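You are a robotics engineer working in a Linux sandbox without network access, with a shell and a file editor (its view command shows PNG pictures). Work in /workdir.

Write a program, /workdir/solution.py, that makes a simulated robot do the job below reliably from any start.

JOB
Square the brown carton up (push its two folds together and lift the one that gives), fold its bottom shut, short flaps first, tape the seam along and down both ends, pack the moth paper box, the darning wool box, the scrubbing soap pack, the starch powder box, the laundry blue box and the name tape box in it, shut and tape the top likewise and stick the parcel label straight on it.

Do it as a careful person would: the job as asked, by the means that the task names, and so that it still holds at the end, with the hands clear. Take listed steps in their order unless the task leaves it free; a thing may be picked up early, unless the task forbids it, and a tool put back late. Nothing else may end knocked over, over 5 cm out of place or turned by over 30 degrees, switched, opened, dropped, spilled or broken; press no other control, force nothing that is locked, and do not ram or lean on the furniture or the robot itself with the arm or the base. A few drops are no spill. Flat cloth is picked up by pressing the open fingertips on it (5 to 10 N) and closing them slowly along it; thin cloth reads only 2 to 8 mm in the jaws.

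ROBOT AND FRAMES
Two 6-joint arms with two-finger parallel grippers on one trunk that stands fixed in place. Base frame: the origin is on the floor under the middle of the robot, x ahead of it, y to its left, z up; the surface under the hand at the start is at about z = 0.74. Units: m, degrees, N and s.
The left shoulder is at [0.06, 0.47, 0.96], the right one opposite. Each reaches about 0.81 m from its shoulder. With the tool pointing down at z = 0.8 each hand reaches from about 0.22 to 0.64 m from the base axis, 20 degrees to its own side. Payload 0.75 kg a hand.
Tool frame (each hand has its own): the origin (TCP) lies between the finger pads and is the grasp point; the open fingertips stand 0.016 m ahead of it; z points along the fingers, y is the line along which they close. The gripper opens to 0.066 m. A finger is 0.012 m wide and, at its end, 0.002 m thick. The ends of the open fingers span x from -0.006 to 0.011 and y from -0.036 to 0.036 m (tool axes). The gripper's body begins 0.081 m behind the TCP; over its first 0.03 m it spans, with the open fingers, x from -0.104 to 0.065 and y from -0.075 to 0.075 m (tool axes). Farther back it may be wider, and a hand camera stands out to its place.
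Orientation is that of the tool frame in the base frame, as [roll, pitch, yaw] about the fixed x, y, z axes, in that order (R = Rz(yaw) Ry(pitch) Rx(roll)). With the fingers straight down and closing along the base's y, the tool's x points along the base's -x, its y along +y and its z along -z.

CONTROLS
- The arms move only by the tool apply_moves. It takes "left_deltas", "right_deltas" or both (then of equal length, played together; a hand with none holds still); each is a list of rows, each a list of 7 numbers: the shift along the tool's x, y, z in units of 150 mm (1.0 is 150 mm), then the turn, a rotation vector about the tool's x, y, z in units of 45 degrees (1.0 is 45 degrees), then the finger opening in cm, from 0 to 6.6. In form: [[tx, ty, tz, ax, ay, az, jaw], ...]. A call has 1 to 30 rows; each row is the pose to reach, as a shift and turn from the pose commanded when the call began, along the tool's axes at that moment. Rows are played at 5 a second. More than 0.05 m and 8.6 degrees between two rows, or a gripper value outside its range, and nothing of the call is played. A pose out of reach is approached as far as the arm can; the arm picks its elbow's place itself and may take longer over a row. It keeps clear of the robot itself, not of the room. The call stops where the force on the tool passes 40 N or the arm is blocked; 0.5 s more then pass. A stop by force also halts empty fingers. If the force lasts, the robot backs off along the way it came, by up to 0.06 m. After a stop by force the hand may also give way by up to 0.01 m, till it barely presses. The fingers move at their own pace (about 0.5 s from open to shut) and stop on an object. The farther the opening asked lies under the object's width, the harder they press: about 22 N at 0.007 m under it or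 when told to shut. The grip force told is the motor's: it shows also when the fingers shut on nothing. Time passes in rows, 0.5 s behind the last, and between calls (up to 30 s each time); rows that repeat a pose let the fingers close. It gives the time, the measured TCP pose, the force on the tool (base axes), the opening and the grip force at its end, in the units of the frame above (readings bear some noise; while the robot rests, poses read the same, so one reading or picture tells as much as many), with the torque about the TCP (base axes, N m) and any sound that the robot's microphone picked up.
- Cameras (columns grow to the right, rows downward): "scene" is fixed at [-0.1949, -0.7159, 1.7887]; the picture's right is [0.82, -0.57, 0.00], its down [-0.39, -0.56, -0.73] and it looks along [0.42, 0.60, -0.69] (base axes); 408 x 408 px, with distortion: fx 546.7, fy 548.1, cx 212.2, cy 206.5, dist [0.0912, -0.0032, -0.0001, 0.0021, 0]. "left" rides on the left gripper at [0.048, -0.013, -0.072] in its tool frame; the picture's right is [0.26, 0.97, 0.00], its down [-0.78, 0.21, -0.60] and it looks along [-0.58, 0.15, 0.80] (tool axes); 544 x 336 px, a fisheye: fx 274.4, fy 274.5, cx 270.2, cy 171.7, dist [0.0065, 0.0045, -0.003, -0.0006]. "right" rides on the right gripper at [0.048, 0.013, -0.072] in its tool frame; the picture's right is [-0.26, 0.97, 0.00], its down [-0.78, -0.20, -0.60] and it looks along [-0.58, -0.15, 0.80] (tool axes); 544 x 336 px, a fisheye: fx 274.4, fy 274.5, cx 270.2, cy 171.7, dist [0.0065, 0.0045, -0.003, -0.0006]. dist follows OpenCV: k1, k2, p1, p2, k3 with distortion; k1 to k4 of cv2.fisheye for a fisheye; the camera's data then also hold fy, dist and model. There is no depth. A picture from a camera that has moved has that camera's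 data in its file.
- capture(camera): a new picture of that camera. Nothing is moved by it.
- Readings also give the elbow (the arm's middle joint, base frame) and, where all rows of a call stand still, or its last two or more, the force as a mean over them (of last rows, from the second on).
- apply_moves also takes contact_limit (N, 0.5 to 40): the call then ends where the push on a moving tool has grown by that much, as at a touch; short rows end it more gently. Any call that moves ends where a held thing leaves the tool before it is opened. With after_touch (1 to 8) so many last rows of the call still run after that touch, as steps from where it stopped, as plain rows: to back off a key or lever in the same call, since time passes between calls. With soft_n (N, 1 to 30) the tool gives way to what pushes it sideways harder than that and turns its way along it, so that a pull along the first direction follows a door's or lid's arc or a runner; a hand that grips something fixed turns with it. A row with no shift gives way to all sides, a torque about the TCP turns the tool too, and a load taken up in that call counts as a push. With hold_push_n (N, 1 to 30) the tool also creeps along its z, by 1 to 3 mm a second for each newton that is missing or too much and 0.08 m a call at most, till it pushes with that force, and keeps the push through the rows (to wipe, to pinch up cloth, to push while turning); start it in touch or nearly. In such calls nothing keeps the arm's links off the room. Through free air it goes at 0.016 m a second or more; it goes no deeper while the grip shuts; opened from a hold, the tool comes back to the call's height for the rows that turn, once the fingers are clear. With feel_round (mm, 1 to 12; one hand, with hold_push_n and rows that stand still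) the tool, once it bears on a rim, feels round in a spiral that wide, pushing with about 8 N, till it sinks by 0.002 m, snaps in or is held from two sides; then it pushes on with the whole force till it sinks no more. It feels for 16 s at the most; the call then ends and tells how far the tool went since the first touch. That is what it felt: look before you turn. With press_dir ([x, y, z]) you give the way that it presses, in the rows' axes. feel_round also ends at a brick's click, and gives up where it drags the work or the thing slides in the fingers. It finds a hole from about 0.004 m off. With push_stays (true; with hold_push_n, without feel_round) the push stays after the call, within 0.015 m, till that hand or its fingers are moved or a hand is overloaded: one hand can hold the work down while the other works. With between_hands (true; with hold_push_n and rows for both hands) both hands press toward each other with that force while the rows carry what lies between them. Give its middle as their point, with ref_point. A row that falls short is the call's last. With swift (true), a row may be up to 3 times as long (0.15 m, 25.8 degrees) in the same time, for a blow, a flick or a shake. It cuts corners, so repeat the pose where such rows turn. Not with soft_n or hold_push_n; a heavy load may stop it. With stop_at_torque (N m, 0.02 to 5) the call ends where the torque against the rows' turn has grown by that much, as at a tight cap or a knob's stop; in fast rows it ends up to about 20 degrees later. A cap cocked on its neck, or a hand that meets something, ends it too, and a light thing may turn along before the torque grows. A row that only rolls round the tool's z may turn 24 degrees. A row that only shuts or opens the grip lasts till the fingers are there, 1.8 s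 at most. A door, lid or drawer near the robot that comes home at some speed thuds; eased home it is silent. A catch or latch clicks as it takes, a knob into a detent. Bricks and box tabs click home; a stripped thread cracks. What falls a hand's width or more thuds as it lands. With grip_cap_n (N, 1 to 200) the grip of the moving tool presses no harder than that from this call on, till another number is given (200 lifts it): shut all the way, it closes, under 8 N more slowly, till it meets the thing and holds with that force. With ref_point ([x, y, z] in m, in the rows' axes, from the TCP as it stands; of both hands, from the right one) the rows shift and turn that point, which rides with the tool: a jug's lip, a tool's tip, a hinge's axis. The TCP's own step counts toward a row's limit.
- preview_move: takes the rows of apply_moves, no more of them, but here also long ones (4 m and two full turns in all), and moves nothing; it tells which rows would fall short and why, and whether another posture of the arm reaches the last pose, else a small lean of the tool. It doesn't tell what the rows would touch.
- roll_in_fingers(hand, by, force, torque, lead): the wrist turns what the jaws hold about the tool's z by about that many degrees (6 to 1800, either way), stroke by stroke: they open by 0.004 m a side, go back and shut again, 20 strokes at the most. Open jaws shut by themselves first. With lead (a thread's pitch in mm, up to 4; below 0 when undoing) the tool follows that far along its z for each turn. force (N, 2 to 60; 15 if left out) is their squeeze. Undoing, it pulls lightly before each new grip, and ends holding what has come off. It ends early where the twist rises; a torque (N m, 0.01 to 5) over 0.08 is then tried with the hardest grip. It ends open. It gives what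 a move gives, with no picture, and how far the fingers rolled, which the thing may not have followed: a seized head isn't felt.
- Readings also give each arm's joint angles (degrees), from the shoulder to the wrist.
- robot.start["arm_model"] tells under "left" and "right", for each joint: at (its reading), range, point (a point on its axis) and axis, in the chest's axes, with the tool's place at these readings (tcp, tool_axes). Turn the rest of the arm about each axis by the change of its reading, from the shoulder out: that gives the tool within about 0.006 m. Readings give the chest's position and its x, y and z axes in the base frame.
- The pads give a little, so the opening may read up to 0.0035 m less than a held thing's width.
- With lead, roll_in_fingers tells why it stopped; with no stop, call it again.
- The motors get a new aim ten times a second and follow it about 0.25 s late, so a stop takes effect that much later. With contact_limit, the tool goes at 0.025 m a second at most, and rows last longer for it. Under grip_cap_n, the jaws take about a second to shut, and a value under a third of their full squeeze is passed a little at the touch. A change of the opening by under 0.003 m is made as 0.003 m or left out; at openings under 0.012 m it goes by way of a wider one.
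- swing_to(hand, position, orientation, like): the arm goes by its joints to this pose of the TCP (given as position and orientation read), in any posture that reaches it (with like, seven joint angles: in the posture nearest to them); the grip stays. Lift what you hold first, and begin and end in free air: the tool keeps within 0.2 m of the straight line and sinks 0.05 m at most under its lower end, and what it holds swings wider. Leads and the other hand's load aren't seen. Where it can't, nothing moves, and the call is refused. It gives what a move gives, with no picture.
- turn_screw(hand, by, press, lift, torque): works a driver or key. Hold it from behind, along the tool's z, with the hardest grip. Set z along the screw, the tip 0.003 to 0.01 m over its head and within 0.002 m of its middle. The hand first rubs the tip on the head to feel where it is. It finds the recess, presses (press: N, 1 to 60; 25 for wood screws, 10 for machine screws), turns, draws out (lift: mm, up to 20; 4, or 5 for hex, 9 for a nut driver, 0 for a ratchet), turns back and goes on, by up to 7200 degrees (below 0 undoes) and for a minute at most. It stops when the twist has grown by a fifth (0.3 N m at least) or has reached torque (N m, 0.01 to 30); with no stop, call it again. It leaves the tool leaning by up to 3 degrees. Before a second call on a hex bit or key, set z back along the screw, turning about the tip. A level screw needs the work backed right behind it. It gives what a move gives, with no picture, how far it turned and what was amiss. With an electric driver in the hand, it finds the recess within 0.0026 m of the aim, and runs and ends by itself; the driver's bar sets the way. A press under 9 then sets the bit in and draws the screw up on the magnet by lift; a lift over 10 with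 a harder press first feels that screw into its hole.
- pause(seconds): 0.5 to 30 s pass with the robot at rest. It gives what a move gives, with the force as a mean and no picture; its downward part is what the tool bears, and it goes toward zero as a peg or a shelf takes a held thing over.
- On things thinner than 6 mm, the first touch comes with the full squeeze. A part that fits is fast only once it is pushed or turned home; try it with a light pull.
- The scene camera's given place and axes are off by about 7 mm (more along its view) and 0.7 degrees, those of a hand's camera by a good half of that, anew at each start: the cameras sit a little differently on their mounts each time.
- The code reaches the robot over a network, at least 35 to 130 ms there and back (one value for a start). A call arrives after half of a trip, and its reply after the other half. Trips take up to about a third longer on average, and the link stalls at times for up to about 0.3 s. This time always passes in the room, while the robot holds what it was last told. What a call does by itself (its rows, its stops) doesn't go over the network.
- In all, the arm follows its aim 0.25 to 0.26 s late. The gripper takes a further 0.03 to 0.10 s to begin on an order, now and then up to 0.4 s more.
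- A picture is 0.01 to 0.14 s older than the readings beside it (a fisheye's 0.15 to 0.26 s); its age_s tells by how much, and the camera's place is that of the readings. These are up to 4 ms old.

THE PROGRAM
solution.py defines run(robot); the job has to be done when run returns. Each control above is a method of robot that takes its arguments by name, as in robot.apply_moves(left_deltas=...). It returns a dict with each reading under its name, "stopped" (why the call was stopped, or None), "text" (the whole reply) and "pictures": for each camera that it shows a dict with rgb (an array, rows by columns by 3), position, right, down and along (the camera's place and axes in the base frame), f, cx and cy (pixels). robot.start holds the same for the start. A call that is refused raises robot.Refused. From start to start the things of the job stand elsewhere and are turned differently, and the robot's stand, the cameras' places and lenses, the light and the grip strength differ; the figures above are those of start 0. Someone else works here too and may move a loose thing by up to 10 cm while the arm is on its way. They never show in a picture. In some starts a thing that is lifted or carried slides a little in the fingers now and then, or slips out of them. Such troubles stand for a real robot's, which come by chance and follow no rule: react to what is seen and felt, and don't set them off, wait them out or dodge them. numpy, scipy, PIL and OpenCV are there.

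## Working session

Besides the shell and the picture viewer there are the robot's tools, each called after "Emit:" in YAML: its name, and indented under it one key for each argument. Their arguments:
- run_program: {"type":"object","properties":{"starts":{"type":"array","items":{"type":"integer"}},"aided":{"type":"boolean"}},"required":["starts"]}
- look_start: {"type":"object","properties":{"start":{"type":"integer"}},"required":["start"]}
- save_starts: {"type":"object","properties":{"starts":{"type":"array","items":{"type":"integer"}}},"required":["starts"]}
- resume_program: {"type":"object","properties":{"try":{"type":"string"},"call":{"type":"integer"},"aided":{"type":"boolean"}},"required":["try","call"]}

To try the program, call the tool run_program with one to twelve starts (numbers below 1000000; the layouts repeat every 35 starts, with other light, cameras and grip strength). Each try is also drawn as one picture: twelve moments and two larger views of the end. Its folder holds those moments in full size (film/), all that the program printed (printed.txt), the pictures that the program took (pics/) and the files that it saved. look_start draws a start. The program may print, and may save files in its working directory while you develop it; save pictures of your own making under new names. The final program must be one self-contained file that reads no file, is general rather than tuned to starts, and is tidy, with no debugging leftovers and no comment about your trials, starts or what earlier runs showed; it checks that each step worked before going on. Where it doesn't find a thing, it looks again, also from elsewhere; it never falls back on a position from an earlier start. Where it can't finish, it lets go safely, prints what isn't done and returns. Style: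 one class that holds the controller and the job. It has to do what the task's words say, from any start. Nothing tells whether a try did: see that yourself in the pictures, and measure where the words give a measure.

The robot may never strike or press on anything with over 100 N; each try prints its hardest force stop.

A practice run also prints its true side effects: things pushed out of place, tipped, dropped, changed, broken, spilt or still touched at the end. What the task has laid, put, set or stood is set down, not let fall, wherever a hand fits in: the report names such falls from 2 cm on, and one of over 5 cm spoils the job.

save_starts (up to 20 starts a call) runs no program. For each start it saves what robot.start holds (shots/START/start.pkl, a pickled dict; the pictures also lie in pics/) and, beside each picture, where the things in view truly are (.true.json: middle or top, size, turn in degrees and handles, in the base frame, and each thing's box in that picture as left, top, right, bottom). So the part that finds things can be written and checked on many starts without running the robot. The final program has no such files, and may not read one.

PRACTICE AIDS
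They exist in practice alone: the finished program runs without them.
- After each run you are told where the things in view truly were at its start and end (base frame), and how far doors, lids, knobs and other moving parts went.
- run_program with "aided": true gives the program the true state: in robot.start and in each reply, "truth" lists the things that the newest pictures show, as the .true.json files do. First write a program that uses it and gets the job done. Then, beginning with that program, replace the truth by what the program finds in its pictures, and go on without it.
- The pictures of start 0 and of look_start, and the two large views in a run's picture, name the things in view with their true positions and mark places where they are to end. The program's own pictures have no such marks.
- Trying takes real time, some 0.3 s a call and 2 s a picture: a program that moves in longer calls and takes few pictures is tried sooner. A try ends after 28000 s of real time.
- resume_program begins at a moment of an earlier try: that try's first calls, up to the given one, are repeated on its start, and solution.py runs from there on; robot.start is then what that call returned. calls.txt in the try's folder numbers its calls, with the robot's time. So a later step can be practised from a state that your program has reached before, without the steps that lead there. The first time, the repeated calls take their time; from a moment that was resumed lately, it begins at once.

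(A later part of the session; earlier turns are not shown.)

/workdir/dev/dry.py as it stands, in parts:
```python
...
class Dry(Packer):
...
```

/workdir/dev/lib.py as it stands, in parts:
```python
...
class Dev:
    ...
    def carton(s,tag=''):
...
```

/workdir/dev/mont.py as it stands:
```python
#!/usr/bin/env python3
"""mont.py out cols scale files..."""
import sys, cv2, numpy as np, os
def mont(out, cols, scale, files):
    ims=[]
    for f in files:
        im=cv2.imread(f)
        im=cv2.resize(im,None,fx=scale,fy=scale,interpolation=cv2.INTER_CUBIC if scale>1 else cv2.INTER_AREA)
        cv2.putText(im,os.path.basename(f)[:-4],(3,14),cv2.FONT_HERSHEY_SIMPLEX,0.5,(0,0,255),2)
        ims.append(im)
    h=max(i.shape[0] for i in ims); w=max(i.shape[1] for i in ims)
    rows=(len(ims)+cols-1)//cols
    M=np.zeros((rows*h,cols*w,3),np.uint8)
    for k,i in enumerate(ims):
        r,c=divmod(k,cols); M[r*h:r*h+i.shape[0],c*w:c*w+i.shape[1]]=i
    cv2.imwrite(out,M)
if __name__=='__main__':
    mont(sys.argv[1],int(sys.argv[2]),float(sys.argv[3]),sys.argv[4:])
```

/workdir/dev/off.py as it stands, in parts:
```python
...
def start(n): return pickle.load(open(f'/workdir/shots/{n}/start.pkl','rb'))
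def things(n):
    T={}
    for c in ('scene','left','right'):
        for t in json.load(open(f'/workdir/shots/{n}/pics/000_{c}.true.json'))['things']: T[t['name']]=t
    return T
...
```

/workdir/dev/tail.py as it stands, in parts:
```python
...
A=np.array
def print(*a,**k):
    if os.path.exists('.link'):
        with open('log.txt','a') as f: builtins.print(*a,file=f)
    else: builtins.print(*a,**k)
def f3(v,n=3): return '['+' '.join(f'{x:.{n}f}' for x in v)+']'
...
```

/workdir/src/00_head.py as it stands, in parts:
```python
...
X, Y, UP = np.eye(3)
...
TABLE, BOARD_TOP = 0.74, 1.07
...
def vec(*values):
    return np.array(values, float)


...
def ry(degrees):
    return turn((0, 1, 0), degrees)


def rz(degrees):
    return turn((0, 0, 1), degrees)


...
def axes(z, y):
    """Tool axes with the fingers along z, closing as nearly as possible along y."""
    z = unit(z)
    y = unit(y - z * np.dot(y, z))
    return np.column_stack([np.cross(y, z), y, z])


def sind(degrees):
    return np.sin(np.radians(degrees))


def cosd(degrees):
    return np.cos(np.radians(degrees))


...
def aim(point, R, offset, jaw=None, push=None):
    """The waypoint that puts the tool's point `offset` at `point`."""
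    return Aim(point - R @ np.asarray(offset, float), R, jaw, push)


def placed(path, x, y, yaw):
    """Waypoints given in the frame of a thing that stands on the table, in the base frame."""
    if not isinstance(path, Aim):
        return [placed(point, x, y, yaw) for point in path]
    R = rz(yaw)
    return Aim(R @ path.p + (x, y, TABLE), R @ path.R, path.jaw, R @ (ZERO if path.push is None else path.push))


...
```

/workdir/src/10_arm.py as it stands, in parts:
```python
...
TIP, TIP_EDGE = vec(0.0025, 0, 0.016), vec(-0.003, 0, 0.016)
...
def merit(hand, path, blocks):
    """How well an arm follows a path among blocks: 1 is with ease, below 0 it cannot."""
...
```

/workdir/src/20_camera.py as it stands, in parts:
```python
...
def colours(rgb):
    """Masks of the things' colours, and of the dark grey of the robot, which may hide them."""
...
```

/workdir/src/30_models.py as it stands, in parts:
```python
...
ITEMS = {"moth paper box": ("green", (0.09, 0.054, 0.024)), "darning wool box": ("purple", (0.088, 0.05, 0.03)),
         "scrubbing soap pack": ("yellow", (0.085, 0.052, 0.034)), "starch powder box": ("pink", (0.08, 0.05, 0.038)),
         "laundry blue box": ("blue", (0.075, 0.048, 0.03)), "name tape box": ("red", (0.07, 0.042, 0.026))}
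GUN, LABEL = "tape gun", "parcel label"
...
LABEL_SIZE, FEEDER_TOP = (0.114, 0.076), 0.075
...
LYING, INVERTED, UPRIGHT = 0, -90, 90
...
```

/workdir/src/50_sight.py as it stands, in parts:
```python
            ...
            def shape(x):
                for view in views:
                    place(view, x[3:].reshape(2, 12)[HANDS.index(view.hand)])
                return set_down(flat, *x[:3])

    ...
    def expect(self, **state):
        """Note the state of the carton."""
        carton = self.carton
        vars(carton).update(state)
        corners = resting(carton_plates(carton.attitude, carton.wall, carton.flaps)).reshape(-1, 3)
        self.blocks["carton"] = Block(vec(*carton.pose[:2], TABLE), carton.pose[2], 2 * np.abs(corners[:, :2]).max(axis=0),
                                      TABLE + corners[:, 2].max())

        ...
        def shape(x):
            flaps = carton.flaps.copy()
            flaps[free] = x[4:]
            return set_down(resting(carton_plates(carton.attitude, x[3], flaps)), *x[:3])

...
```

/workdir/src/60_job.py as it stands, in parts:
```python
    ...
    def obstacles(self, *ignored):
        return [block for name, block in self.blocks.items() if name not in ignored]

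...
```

```bash
cd /workdir && cat runs/050_start5/log.txt runs/051_start5/log.txt | cut -c1-200 | grep -v "^   T"; ls runs/050_start5/*.png; python3 dev/mont.py tmp/m.png 3 0.9 $(ls runs/050_start5/*_{before,at,up}_r.png) runs/051_start5/{203_laid_l,208_pressed_l,215_off_l}.png
```

```text
[array([-44.50557419,  30.70297235, 155.20731756, 118.26633693,
        72.72034421, -95.53840248]), array([-44.50557419,  30.70297235, 155.20731756, -61.73366307,
       -72.72034421,  84.46159752])]
184  R p[0.362 -0.531 0.821] e[0 -0 1] r[-0 -0 0] F[1 1 2] w23.8 q[118 73 -96]
190 grip R p[0.391 -0.520 0.824] e[1 1 3] r[-0 -1 -0] F[1 -1 2] w0.0 q[125 72 -92]
[([0.446, -0.499, 0.821], -71.0, 0, [0.815, 0.827])]
192 pull R p[0.361 -0.528 0.830] e[-1 2 -0] r[-0 -0 0] F[1 -1 -3] w0.0 q[118 72 -93]
[([0.416, -0.506, 0.825], -70.0, 8, [0.815, 0.834])]
195 up R p[0.360 -0.528 0.899] e[-1 2 -2] r[0 0 0] F[1 -0 -3] w0.0 q[109 63 -72]
[([0.408, -0.507, 0.873], -70.0, 34, [0.844, 0.902])]
CHECKPOINT label call 195
high [([0.376, -0.047, 1.026], 4.0, 36, [0.995, 1.057])] [0.380 -0.080 1.049]
touch [([0.378, -0.047, 0.971], 4.0, 36, [0.941, 1.002])] [0.381 -0.080 0.994]
laid [([0.378, -0.058, 0.937], 3.0, 1, [0.929, 0.945])] [0.381 -0.100 0.936]
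pressed [([0.38, -0.06, 0.936], 3.0, 0, [0.929, 0.943])] [0.384 -0.101 0.935]
CHECKPOINT pressed call 209
free [([0.38, -0.061, 0.93], 3.0, 0, [0.929, 0.931])] [0.381 -0.131 0.933]
off [([0.38, -0.061, 0.93], 3.0, 0, [0.929, 0.931])] [0.384 -0.200 0.973]
runs/050_start5/183_before_r.png
runs/050_start5/187_at_r.png
runs/050_start5/189_grip_r.png
runs/050_start5/191_pull_r.png
runs/050_start5/193_up_r.png
runs/050_start5/194_up_s.png
runs/050_start5/film.png
```

View /workdir/tmp/m.png

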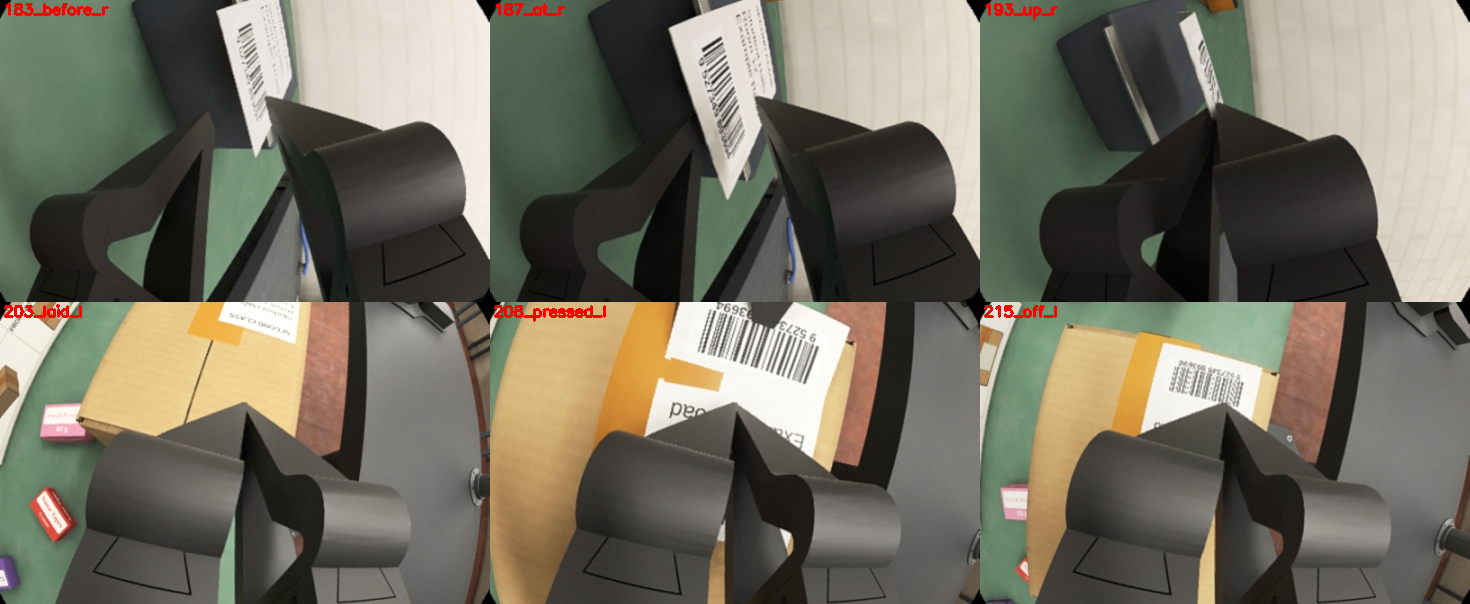

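```bash
cd /workdir && cat > tmp/a.py <<'E'
exec(open('/workdir/dev/dry.py').read().split("if __name__")[0])
def label_aim(point,pitch,skew,roll,jaw):
    return aim(point,ry(pitch)@rz(skew)@axes(X,roll*UP),TIP,jaw)
for n in range(35):
    d=Dry(n); b=d.blocks[LABEL]; blocks=d.obstacles(LABEL,'feeder','carton',*ITEMS); ok=[]
    for pitch in (20,30,40,50):
        for skew in (0,20,-20,40,-40):
            for roll in (1,-1):
                g=label_aim(vec(-.045,-.02*sind(skew),FEEDER_TOP),pitch,skew,roll,2.4)
                path=placed([g._replace(p=g.p+vec(-.035,0,.0)),g,g._replace(p=g.p+vec(-.03,0,.01)),g._replace(p=g.p+vec(-.03,0,.08))],*b.pose)
                m=merit('right',path,blocks)
                if m>.3: ok.append(f'{pitch}/{skew}/{roll}')
    print(n,f3(b.pose,2),len(ok),ok[:9])
E
python3 tmp/a.py
```

```text
0 [0.34 -0.34 -32.00] 16 ['20/-20/-1', '20/-40/1', '20/-40/-1', '30/-20/-1', '30/-40/1', '30/-40/-1', '40/-20/1', '40/-20/-1', '40/-40/1']
1 [0.51 -0.46 0.00] 35 ['20/0/1', '20/0/-1', '20/20/1', '20/20/-1', '20/-20/1', '20/-20/-1', '20/40/1', '20/40/-1', '30/0/1']
2 [0.58 -0.39 -25.00] 26 ['20/20/1', '20/20/-1', '20/40/1', '20/40/-1', '30/20/1', '30/20/-1', '30/40/1', '30/40/-1', '40/0/1']
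3 [0.51 -0.35 0.00] 37 ['20/0/1', '20/0/-1', '20/20/1', '20/20/-1', '20/-20/1', '20/-20/-1', '20/40/1', '20/40/-1', '30/0/1']
4 [0.57 -0.51 -1.00] 31 ['20/0/1', '20/0/-1', '20/20/1', '20/20/-1', '20/-20/1', '20/40/1', '20/40/-1', '30/0/1', '30/0/-1']
5 [0.45 -0.50 19.00] 26 ['20/0/1', '20/0/-1', '20/20/1', '20/20/-1', '20/40/1', '20/40/-1', '30/0/1', '30/0/-1', '30/20/1']
6 [0.47 -0.44 -13.00] 28 ['20/0/1', '20/0/-1', '20/40/1', '20/40/-1', '30/0/1', '30/0/-1', '30/20/1', '30/20/-1', '30/40/1']
7 [0.45 -0.55 23.00] 34 ['20/0/1', '20/0/-1', '20/20/1', '20/20/-1', '20/-20/1', '20/-20/-1', '20/40/1', '20/40/-1', '30/0/1']
8 [0.42 -0.43 -26.00] 22 ['20/0/1', '20/0/-1', '20/-20/1', '20/-20/-1', '20/-40/1', '30/0/1', '30/0/-1', '30/-20/1', '30/-20/-1']
9 [0.46 -0.51 0.00] 25 ['20/20/1', '20/20/-1', '20/40/1', '20/40/-1', '30/20/1', '30/20/-1', '30/40/1', '30/40/-1', '30/-40/1']
10 [0.47 -0.46 -34.00] 27 ['20/0/1', '20/0/-1', '20/20/1', '20/20/-1', '30/0/1', '30/0/-1', '30/20/1', '30/20/-1', '30/-20/1']
11 [0.60 -0.43 -7.00] 31 ['20/0/1', '20/0/-1', '20/20/1', '20/20/-1', '20/40/1', '20/40/-1', '30/0/1', '30/0/-1', '30/20/1']
12 [0.62 -0.36 -3.00] 35 ['20/0/1', '20/0/-1', '20/20/1', '20/20/-1', '20/-20/1', '20/-20/-1', '20/40/1', '20/40/-1', '30/0/1']
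13 [0.36 -0.55 32.00] 21 ['20/20/1', '20/20/-1', '20/40/1', '20/40/-1', '30/20/1', '30/20/-1', '30/40/1', '30/40/-1', '40/0/1']
14 [0.44 -0.52 -35.00] 12 ['30/0/1', '30/0/-1', '40/0/1', '40/0/-1', '40/-20/1', '40/-20/-1', '50/0/1', '50/0/-1', '50/-20/1']
15 [0.59 -0.46 -32.00] 25 ['20/20/1', '20/20/-1', '20/40/1', '20/40/-1', '30/0/1', '30/20/1', '30/20/-1', '30/40/1', '30/40/-1']
16 [0.37 -0.48 -25.00] 13 ['20/-20/-1', '20/-40/1', '20/-40/-1', '30/-20/-1', '30/-40/1', '30/-40/-1', '40/-20/-1', '40/-40/1', '40/-40/-1']
17 [0.56 -0.51 0.00] 34 ['20/0/1', '20/0/-1', '20/20/1', '20/20/-1', '20/-20/1', '20/-20/-1', '20/40/1', '20/40/-1', '30/0/1']
18 [0.63 -0.46 1.00] 28 ['20/0/1', '20/0/-1', '20/20/1', '20/20/-1', '20/-20/1', '20/40/1', '20/40/-1', '30/0/1', '30/0/-1']
19 [0.38 -0.45 37.00] 20 ['20/0/1', '20/20/1', '20/20/-1', '20/40/1', '20/40/-1', '30/0/1', '30/20/1', '30/20/-1', '30/40/1']
20 [0.33 -0.51 7.00] 0 []
21 [0.38 -0.50 -7.00] 4 ['40/-40/-1', '50/40/1', '50/-40/1', '50/-40/-1']
22 [0.50 -0.46 1.00] 36 ['20/0/1', '20/0/-1', '20/20/1', '20/20/-1', '20/-20/1', '20/-20/-1', '20/40/1', '20/40/-1', '20/-40/1']
23 [0.47 -0.45 1.00] 32 ['20/20/1', '20/-20/1', '20/-20/-1', '20/40/1', '20/40/-1', '30/0/1', '30/0/-1', '30/20/1', '30/20/-1']
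24 [0.46 -0.35 0.00] 33 ['20/0/1', '20/0/-1', '20/-20/1', '20/-20/-1', '20/40/1', '20/40/-1', '30/0/1', '30/0/-1', '30/20/1']
25 [0.51 -0.46 0.00] 35 ['20/0/1', '20/0/-1', '20/20/1', '20/20/-1', '20/-20/1', '20/-20/-1', '20/40/1', '20/40/-1', '30/0/1']
26 [0.51 -0.41 0.00] 37 ['20/0/1', '20/0/-1', '20/20/1', '20/20/-1', '20/-20/1', '20/-20/-1', '20/40/1', '20/40/-1', '30/0/1']
27 [0.57 -0.47 20.00] 38 ['20/0/1', '20/0/-1', '20/20/1', '20/20/-1', '20/-20/1', '20/-20/-1', '20/40/1', '20/40/-1', '20/-40/1']
28 [0.56 -0.49 6.00] 40 ['20/0/1', '20/0/-1', '20/20/1', '20/20/-1', '20/-20/1', '20/-20/-1', '20/40/1', '20/40/-1', '20/-40/1']
29 [0.65 -0.41 -26.00] 22 ['20/20/1', '20/40/1', '20/40/-1', '30/20/1', '30/40/1', '30/40/-1', '40/0/1', '40/0/-1', '40/20/1']
30 [0.51 -0.46 0.00] 35 ['20/0/1', '20/0/-1', '20/20/1', '20/20/-1', '20/-20/1', '20/-20/-1', '20/40/1', '20/40/-1', '30/0/1']
31 [0.46 -0.35 0.00] 35 ['20/0/1', '20/0/-1', '20/-20/1', '20/-20/-1', '20/40/1', '20/40/-1', '30/0/1', '30/0/-1', '30/20/1']
32 [0.46 -0.37 5.00] 32 ['20/-20/1', '20/-20/-1', '20/40/1', '20/40/-1', '30/0/1', '30/0/-1', '30/20/1', '30/-20/1', '30/-20/-1']
33 [0.53 -0.45 1.00] 36 ['20/0/1', '20/0/-1', '20/20/1', '20/20/-1', '20/-20/1', '20/-20/-1', '20/40/1', '20/40/-1', '20/-40/1']
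34 [0.51 -0.56 0.00] 35 ['20/0/1', '20/0/-1', '20/20/1', '20/20/-1', '20/-20/1', '20/-20/-1', '20/40/1', '20/40/-1', '30/0/1']
```

```bash
cd /workdir && cat > tmp/a.py <<'E'
exec(open('/workdir/dev/dry.py').read().split("if __name__")[0])
for n in (20,21,16,14,0,13):
    d=Dry(n); b=d.blocks[LABEL]; blocks=d.obstacles(LABEL,'feeder','carton',*ITEMS); ok=[]
    for skew in (0,30,-30,45,-45,60,-60,75,-75,90,-90):
        for pitch in (15,25,35,45,60):
            for roll in (1,-1):
                R=rz(skew)@ry(pitch)@axes(X,roll*UP); g=aim(vec(-.045,-.027*np.clip(skew/45,-1,1),FEEDER_TOP),R,TIP,2.4)
                path=placed([g._replace(p=g.p-.035*rz(skew)@X),g,g._replace(p=g.p+vec(-.02,0,.01)),g._replace(p=g.p+vec(-.02,0,.08))],*b.pose)
                m=merit('right',path,blocks)
                if m>.3: ok.append(f'{skew}/{pitch}/{roll}')
    print(n,f3(b.pose,2),len(ok),*ok[:26])
d=Dry(5); d.expect(pose=d.bench,attitude=UPRIGHT,wall=90,flaps=np.full((2,4),90.)); blocks=[d.blocks[k] for k in('table','stand','board')]
for skew in range(-90,91,15):
  ok=[]
  for cy in (-88,-60,-118):
    for side in (-1,1):
      for roll in (1,-1):
        # label frame: x from the gripped end to the far end
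        path=[aim(vec(.057-.102*cosd(a),-.027*np.clip(skew/45,-1,1),.108+.102*sind(a)+up),ry(22)@rz(skew)@axes(X,roll*UP),TIP,0) for a,up in((36,.05),(36,0),(4,0))]
        c=vec(*d.bench[:2],0)+rz(cy)@vec(.04,.042*side,0)
        m=merit('right',placed(path,*c[:2],cy+180),blocks)
        if m>.3: ok.append(f'{cy}/{side}/{roll}')
  print('lay',skew,*ok)
E
python3 tmp/a.py
```

```text
20 [0.33 -0.51 7.00] 39 30/60/1 45/45/1 45/60/1 60/25/1 60/25/-1 60/35/1 60/35/-1 60/45/1 60/45/-1 60/60/1 60/60/-1 75/15/1 75/25/1 75/25/-1 75/35/1 75/35/-1 75/45/1 75/45/-1 75/60/1 75/60/-1 -75/25/-1 -75/35/-1 -75/45/-1 -75/60/-1 90/15/1 90/15/-1
21 [0.38 -0.50 -7.00] 66 30/45/1 30/60/1 30/60/-1 -30/25/-1 -30/35/-1 -30/45/-1 -30/60/1 -30/60/-1 45/25/1 45/35/1 45/45/1 45/60/1 45/60/-1 -45/15/-1 -45/25/-1 -45/35/-1 -45/45/-1 -45/60/1 -45/60/-1 60/15/1 60/25/1 60/25/-1 60/35/1 60/35/-1 60/45/1 60/45/-1
16 [0.37 -0.48 -25.00] 58 0/60/1 0/60/-1 -30/15/-1 -30/25/1 -30/25/-1 -30/35/1 -30/35/-1 -30/45/1 -30/45/-1 -30/60/1 -30/60/-1 -45/15/1 -45/15/-1 -45/25/1 -45/25/-1 -45/35/1 -45/35/-1 -45/45/1 -45/45/-1 -45/60/1 -45/60/-1 60/45/1 60/60/1 -60/15/1 -60/15/-1 -60/25/1
14 [0.44 -0.52 -35.00] 69 0/25/1 0/35/1 0/35/-1 0/45/1 0/45/-1 0/60/1 0/60/-1 -30/35/1 -30/35/-1 -30/45/1 -30/45/-1 -30/60/1 -30/60/-1 45/60/1 45/60/-1 -45/35/1 -45/35/-1 -45/45/1 -45/45/-1 -45/60/1 -45/60/-1 60/15/1 60/15/-1 60/25/1 60/25/-1 60/35/1
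0 [0.34 -0.34 -32.00] 48 0/60/1 0/60/-1 30/60/1 30/60/-1 -30/15/-1 -30/25/1 -30/25/-1 -30/35/1 -30/35/-1 -30/45/1 -30/45/-1 -30/60/1 -30/60/-1 -45/15/1 -45/15/-1 -45/25/1 -45/25/-1 -45/35/1 -45/35/-1 -45/45/1 -45/45/-1 -45/60/1 -45/60/-1 -60/15/1 -60/15/-1 -60/25/1
13 [0.36 -0.55 32.00] 56 0/45/1 0/45/-1 0/60/1 0/60/-1 30/15/1 30/25/1 30/25/-1 30/35/1 30/35/-1 30/45/1 30/45/-1 30/60/1 30/60/-1 45/15/1 45/15/-1 45/25/1 45/25/-1 45/35/1 45/35/-1 45/45/1 45/45/-1 45/60/1 45/60/-1 60/15/1 60/15/-1 60/25/1
lay -90 -60/1/1 -60/1/-1
lay -75 -88/1/1 -88/1/-1 -60/-1/1 -60/-1/-1 -60/1/1 -60/1/-1 -118/1/1 -118/1/-1
lay -60 -88/-1/1 -88/1/1 -88/1/-1 -60/-1/1 -60/-1/-1 -60/1/1 -60/1/-1 -118/1/1 -118/1/-1
lay -45 -88/-1/1 -88/1/1 -88/1/-1 -60/-1/1 -60/-1/-1 -60/1/1 -60/1/-1 -118/1/1 -118/1/-1
lay -30 -88/-1/1 -88/-1/-1 -88/1/1 -88/1/-1 -60/-1/1 -60/-1/-1 -60/1/1 -60/1/-1 -118/1/1 -118/1/-1
lay -15 -88/-1/1 -88/-1/-1 -88/1/1 -88/1/-1 -60/-1/1 -60/-1/-1 -60/1/1 -60/1/-1 -118/-1/1 -118/-1/-1 -118/1/1 -118/1/-1
lay 0 -88/-1/1 -88/-1/-1 -88/1/1 -88/1/-1 -60/-1/1 -60/-1/-1 -60/1/1 -60/1/-1 -118/-1/1 -118/-1/-1 -118/1/1 -118/1/-1
lay 15 -88/-1/1 -88/-1/-1 -88/1/1 -88/1/-1 -60/-1/1 -60/-1/-1 -118/-1/1 -118/-1/-1 -118/1/1 -118/1/-1
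lay 30 -88/-1/1 -88/-1/-1 -88/1/1 -88/1/-1 -118/-1/1 -118/-1/-1 -118/1/1 -118/1/-1
lay 45 -88/-1/1 -88/-1/-1 -118/-1/1 -118/-1/-1 -118/1/1 -118/1/-1
lay 60 -118/-1/1 -118/-1/-1 -118/1/1 -118/1/-1
lay 75 -118/-1/1 -118/-1/-1 -118/1/1
lay 90
```

```bash
cd /workdir && cat > tmp/guns.py <<'E'
exec(open('/workdir/dev/dry.py').read().split("if __name__")[0])
out={}; ims=[]
for n in range(35):
    S=start(n); P=S['pictures']['scene']; T=things(n)
    K=A([[P['f'],0,P['cx']],[0,P['fy'],P['cy']],[0,0,1]]); C=np.column_stack([P[k] for k in('right','down','along')]); o=A(P['position'])
    def pr(pts): 
        q=(A(pts).reshape(-1,3)-o)@C; return cv2.projectPoints(q,np.zeros(3),np.zeros(3),K,A(P['dist'],float))[0][:,0]
    M=colours(P['rgb']); hsv=cv2.cvtColor(P['rgb'].astype(np.float32)/255,cv2.COLOR_RGB2HSV); red=((hsv[...,0]<14)|(hsv[...,0]>350))&(hsv[...,1]>.55)&(hsv[...,2]>.35)
    pts=A([(u,-.0176,.04) for u in np.linspace(-.15,-.03,13)]+[(.034+r*cosd(a),.009+r*sind(a),.053) for r in(.012,.028) for a in range(0,360,45)])
    rim=A([(u,-.0176+s*.026,.04) for u in np.linspace(-.15,-.04,7) for s in(1,-1)]+[(.034+.046*cosd(a),.009+.046*sind(a),.053) for a in range(0,360,30)])
    d=Dry(n); c=d.carton.pose; best=(-9,)
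    def sc(x,y,yaw):
        r=0
        for Q,w in((pts,1),(rim,-.7)):
            px=pr(Q@rz(yaw).T+(x,y,TABLE)).round().astype(int); ok=(px>=0).all(1)&(px[:,0]<red.shape[1])&(px[:,1]<red.shape[0]); px=px*ok[:,None]; r+=w*(red[px[:,1],px[:,0]]&ok).sum()
        return r
    best=max((sc(x,y,yaw),x,y,yaw) for x in np.arange(.35,.7,.012) for y in np.arange(-.6,.02,.012) for yaw in range(-50,51,10))
    best=max((sc(x,y,yaw),x,y,yaw) for x in best[1]+np.arange(-.012,.013,.004) for y in best[2]+np.arange(-.012,.013,.004) for yaw in best[3]+np.arange(-8,9,2))
    t=T.get('red tape gun'); print(n,'flat',f3(c,2),'gun %.0f'%best[0],f3(best[1:],3),t and (t['centre'],t['yaw']),'label',f3(d.blocks[LABEL].pose,2))
    if best[0]>13: out[n]=dict(centre=[round(float(v),3) for v in best[1:3]],yaw=int(best[3]))
json.dump(out,open('/workdir/dev/guns.json','w'))
E
python3 tmp/guns.py
```

```text
0 flat [0.39 0.21 -58.00] gun 29 [0.470 -0.156 -6.000] None label [0.34 -0.34 -32.00]
1 flat [0.45 0.00 -90.00] gun 29 [0.470 -0.324 8.000] None label [0.51 -0.46 0.00]
2 flat [0.41 0.07 -92.00] gun 25 [0.534 -0.232 -8.000] None label [0.58 -0.39 -25.00]
3 flat [0.45 0.10 -90.00] gun 29 [0.462 -0.192 8.000] None label [0.51 -0.35 0.00]
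4 flat [0.32 -0.06 -87.00] gun 15 [0.466 -0.344 8.000] None label [0.57 -0.51 -1.00]
5 flat [0.42 -0.01 -79.00] gun 29 [0.602 -0.320 2.000] None label [0.45 -0.50 19.00]
6 flat [0.40 0.05 -87.00] gun 27 [0.418 -0.240 24.000] ([0.407, -0.241, 0.769], 22.0) label [0.47 -0.44 -13.00]
7 flat [0.36 -0.02 -83.00] gun 19 [0.442 -0.344 -6.000] None label [0.45 -0.55 23.00]
8 flat [0.42 0.07 -87.00] gun 13 [0.430 -0.236 2.000] None label [0.42 -0.43 -26.00]
9 flat [0.40 -0.05 -90.00] gun 29 [0.426 -0.360 0.000] None label [0.46 -0.51 0.00]
10 flat [0.44 -0.00 -88.00] gun 29 [0.454 -0.284 10.000] None label [0.47 -0.46 -34.00]
11 flat [0.39 0.01 -84.00] gun 17 [0.466 -0.244 -10.000] None label [0.60 -0.43 -7.00]
12 flat [0.46 0.06 -99.00] gun 29 [0.574 -0.216 -4.000] None label [0.62 -0.36 -3.00]
13 flat [0.37 -0.08 -80.00] gun 18 [0.498 -0.364 -6.000] None label [0.36 -0.55 32.00]
14 flat [0.37 -0.07 -83.00] gun 21 [0.394 -0.348 6.000] None label [0.44 -0.52 -35.00]
15 flat [0.46 0.01 -93.00] gun 12 [0.442 -0.256 -2.000] ([0.455, -0.27, 0.769], -7.0) label [0.59 -0.46 -32.00]
16 flat [0.39 -0.01 -75.00] gun 20 [0.582 -0.304 -6.000] None label [0.37 -0.48 -25.00]
17 flat [0.50 -0.05 -90.00] gun 29 [0.534 -0.344 6.000] None label [0.56 -0.51 0.00]
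18 flat [0.49 -0.03 -90.00] gun 29 [0.562 -0.300 2.000] None label [0.63 -0.46 1.00]
19 flat [0.40 0.07 -54.00] gun 28 [0.426 -0.196 20.000] None label [0.38 -0.45 37.00]
20 flat [0.42 -0.04 -90.00] gun 15 [0.446 -0.360 0.000] None label [0.33 -0.51 7.00]
21 flat [0.40 -0.03 -94.00] gun 29 [0.434 -0.356 0.000] None label [0.38 -0.50 -7.00]
22 flat [0.40 0.03 -84.00] gun 29 [0.510 -0.260 -2.000] None label [0.50 -0.46 1.00]
23 flat [0.42 -0.01 -92.00] gun 21 [0.510 -0.288 2.000] None label [0.47 -0.45 1.00]
24 flat [0.40 0.10 -90.00] gun 18 [0.486 -0.156 4.000] ([0.424, -0.197, 0.769], 4.0) label [0.46 -0.35 0.00]
25 flat [0.45 0.00 -90.00] gun 15 [0.458 -0.300 2.000] None label [0.51 -0.46 0.00]
26 flat [0.45 0.05 -90.00] gun 29 [0.486 -0.240 6.000] None label [0.51 -0.41 0.00]
27 flat [0.45 0.05 -65.00] gun 29 [0.458 -0.244 4.000] None label [0.57 -0.47 20.00]
28 flat [0.43 0.05 -67.00] gun 29 [0.514 -0.296 4.000] None label [0.56 -0.49 6.00]
29 flat [0.46 0.03 -74.00] gun 20 [0.546 -0.244 -16.000] None label [0.65 -0.41 -26.00]
30 flat [0.45 0.00 -90.00] gun 29 [0.482 -0.292 4.000] None label [0.51 -0.46 0.00]
31 flat [0.40 0.10 -90.00] gun 22 [0.458 -0.188 14.000] None label [0.46 -0.35 0.00]
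32 flat [0.43 0.18 -72.00] gun 9 [0.442 -0.196 -6.000] ([0.444, -0.195, 0.769], 5.0) label [0.46 -0.37 5.00]
33 flat [0.45 0.06 -94.00] gun 29 [0.594 -0.296 -2.000] None label [0.53 -0.45 1.00]
34 flat [0.45 -0.10 -90.00] gun 13 [0.350 -0.408 -14.000] None label [0.51 -0.56 0.00]
```

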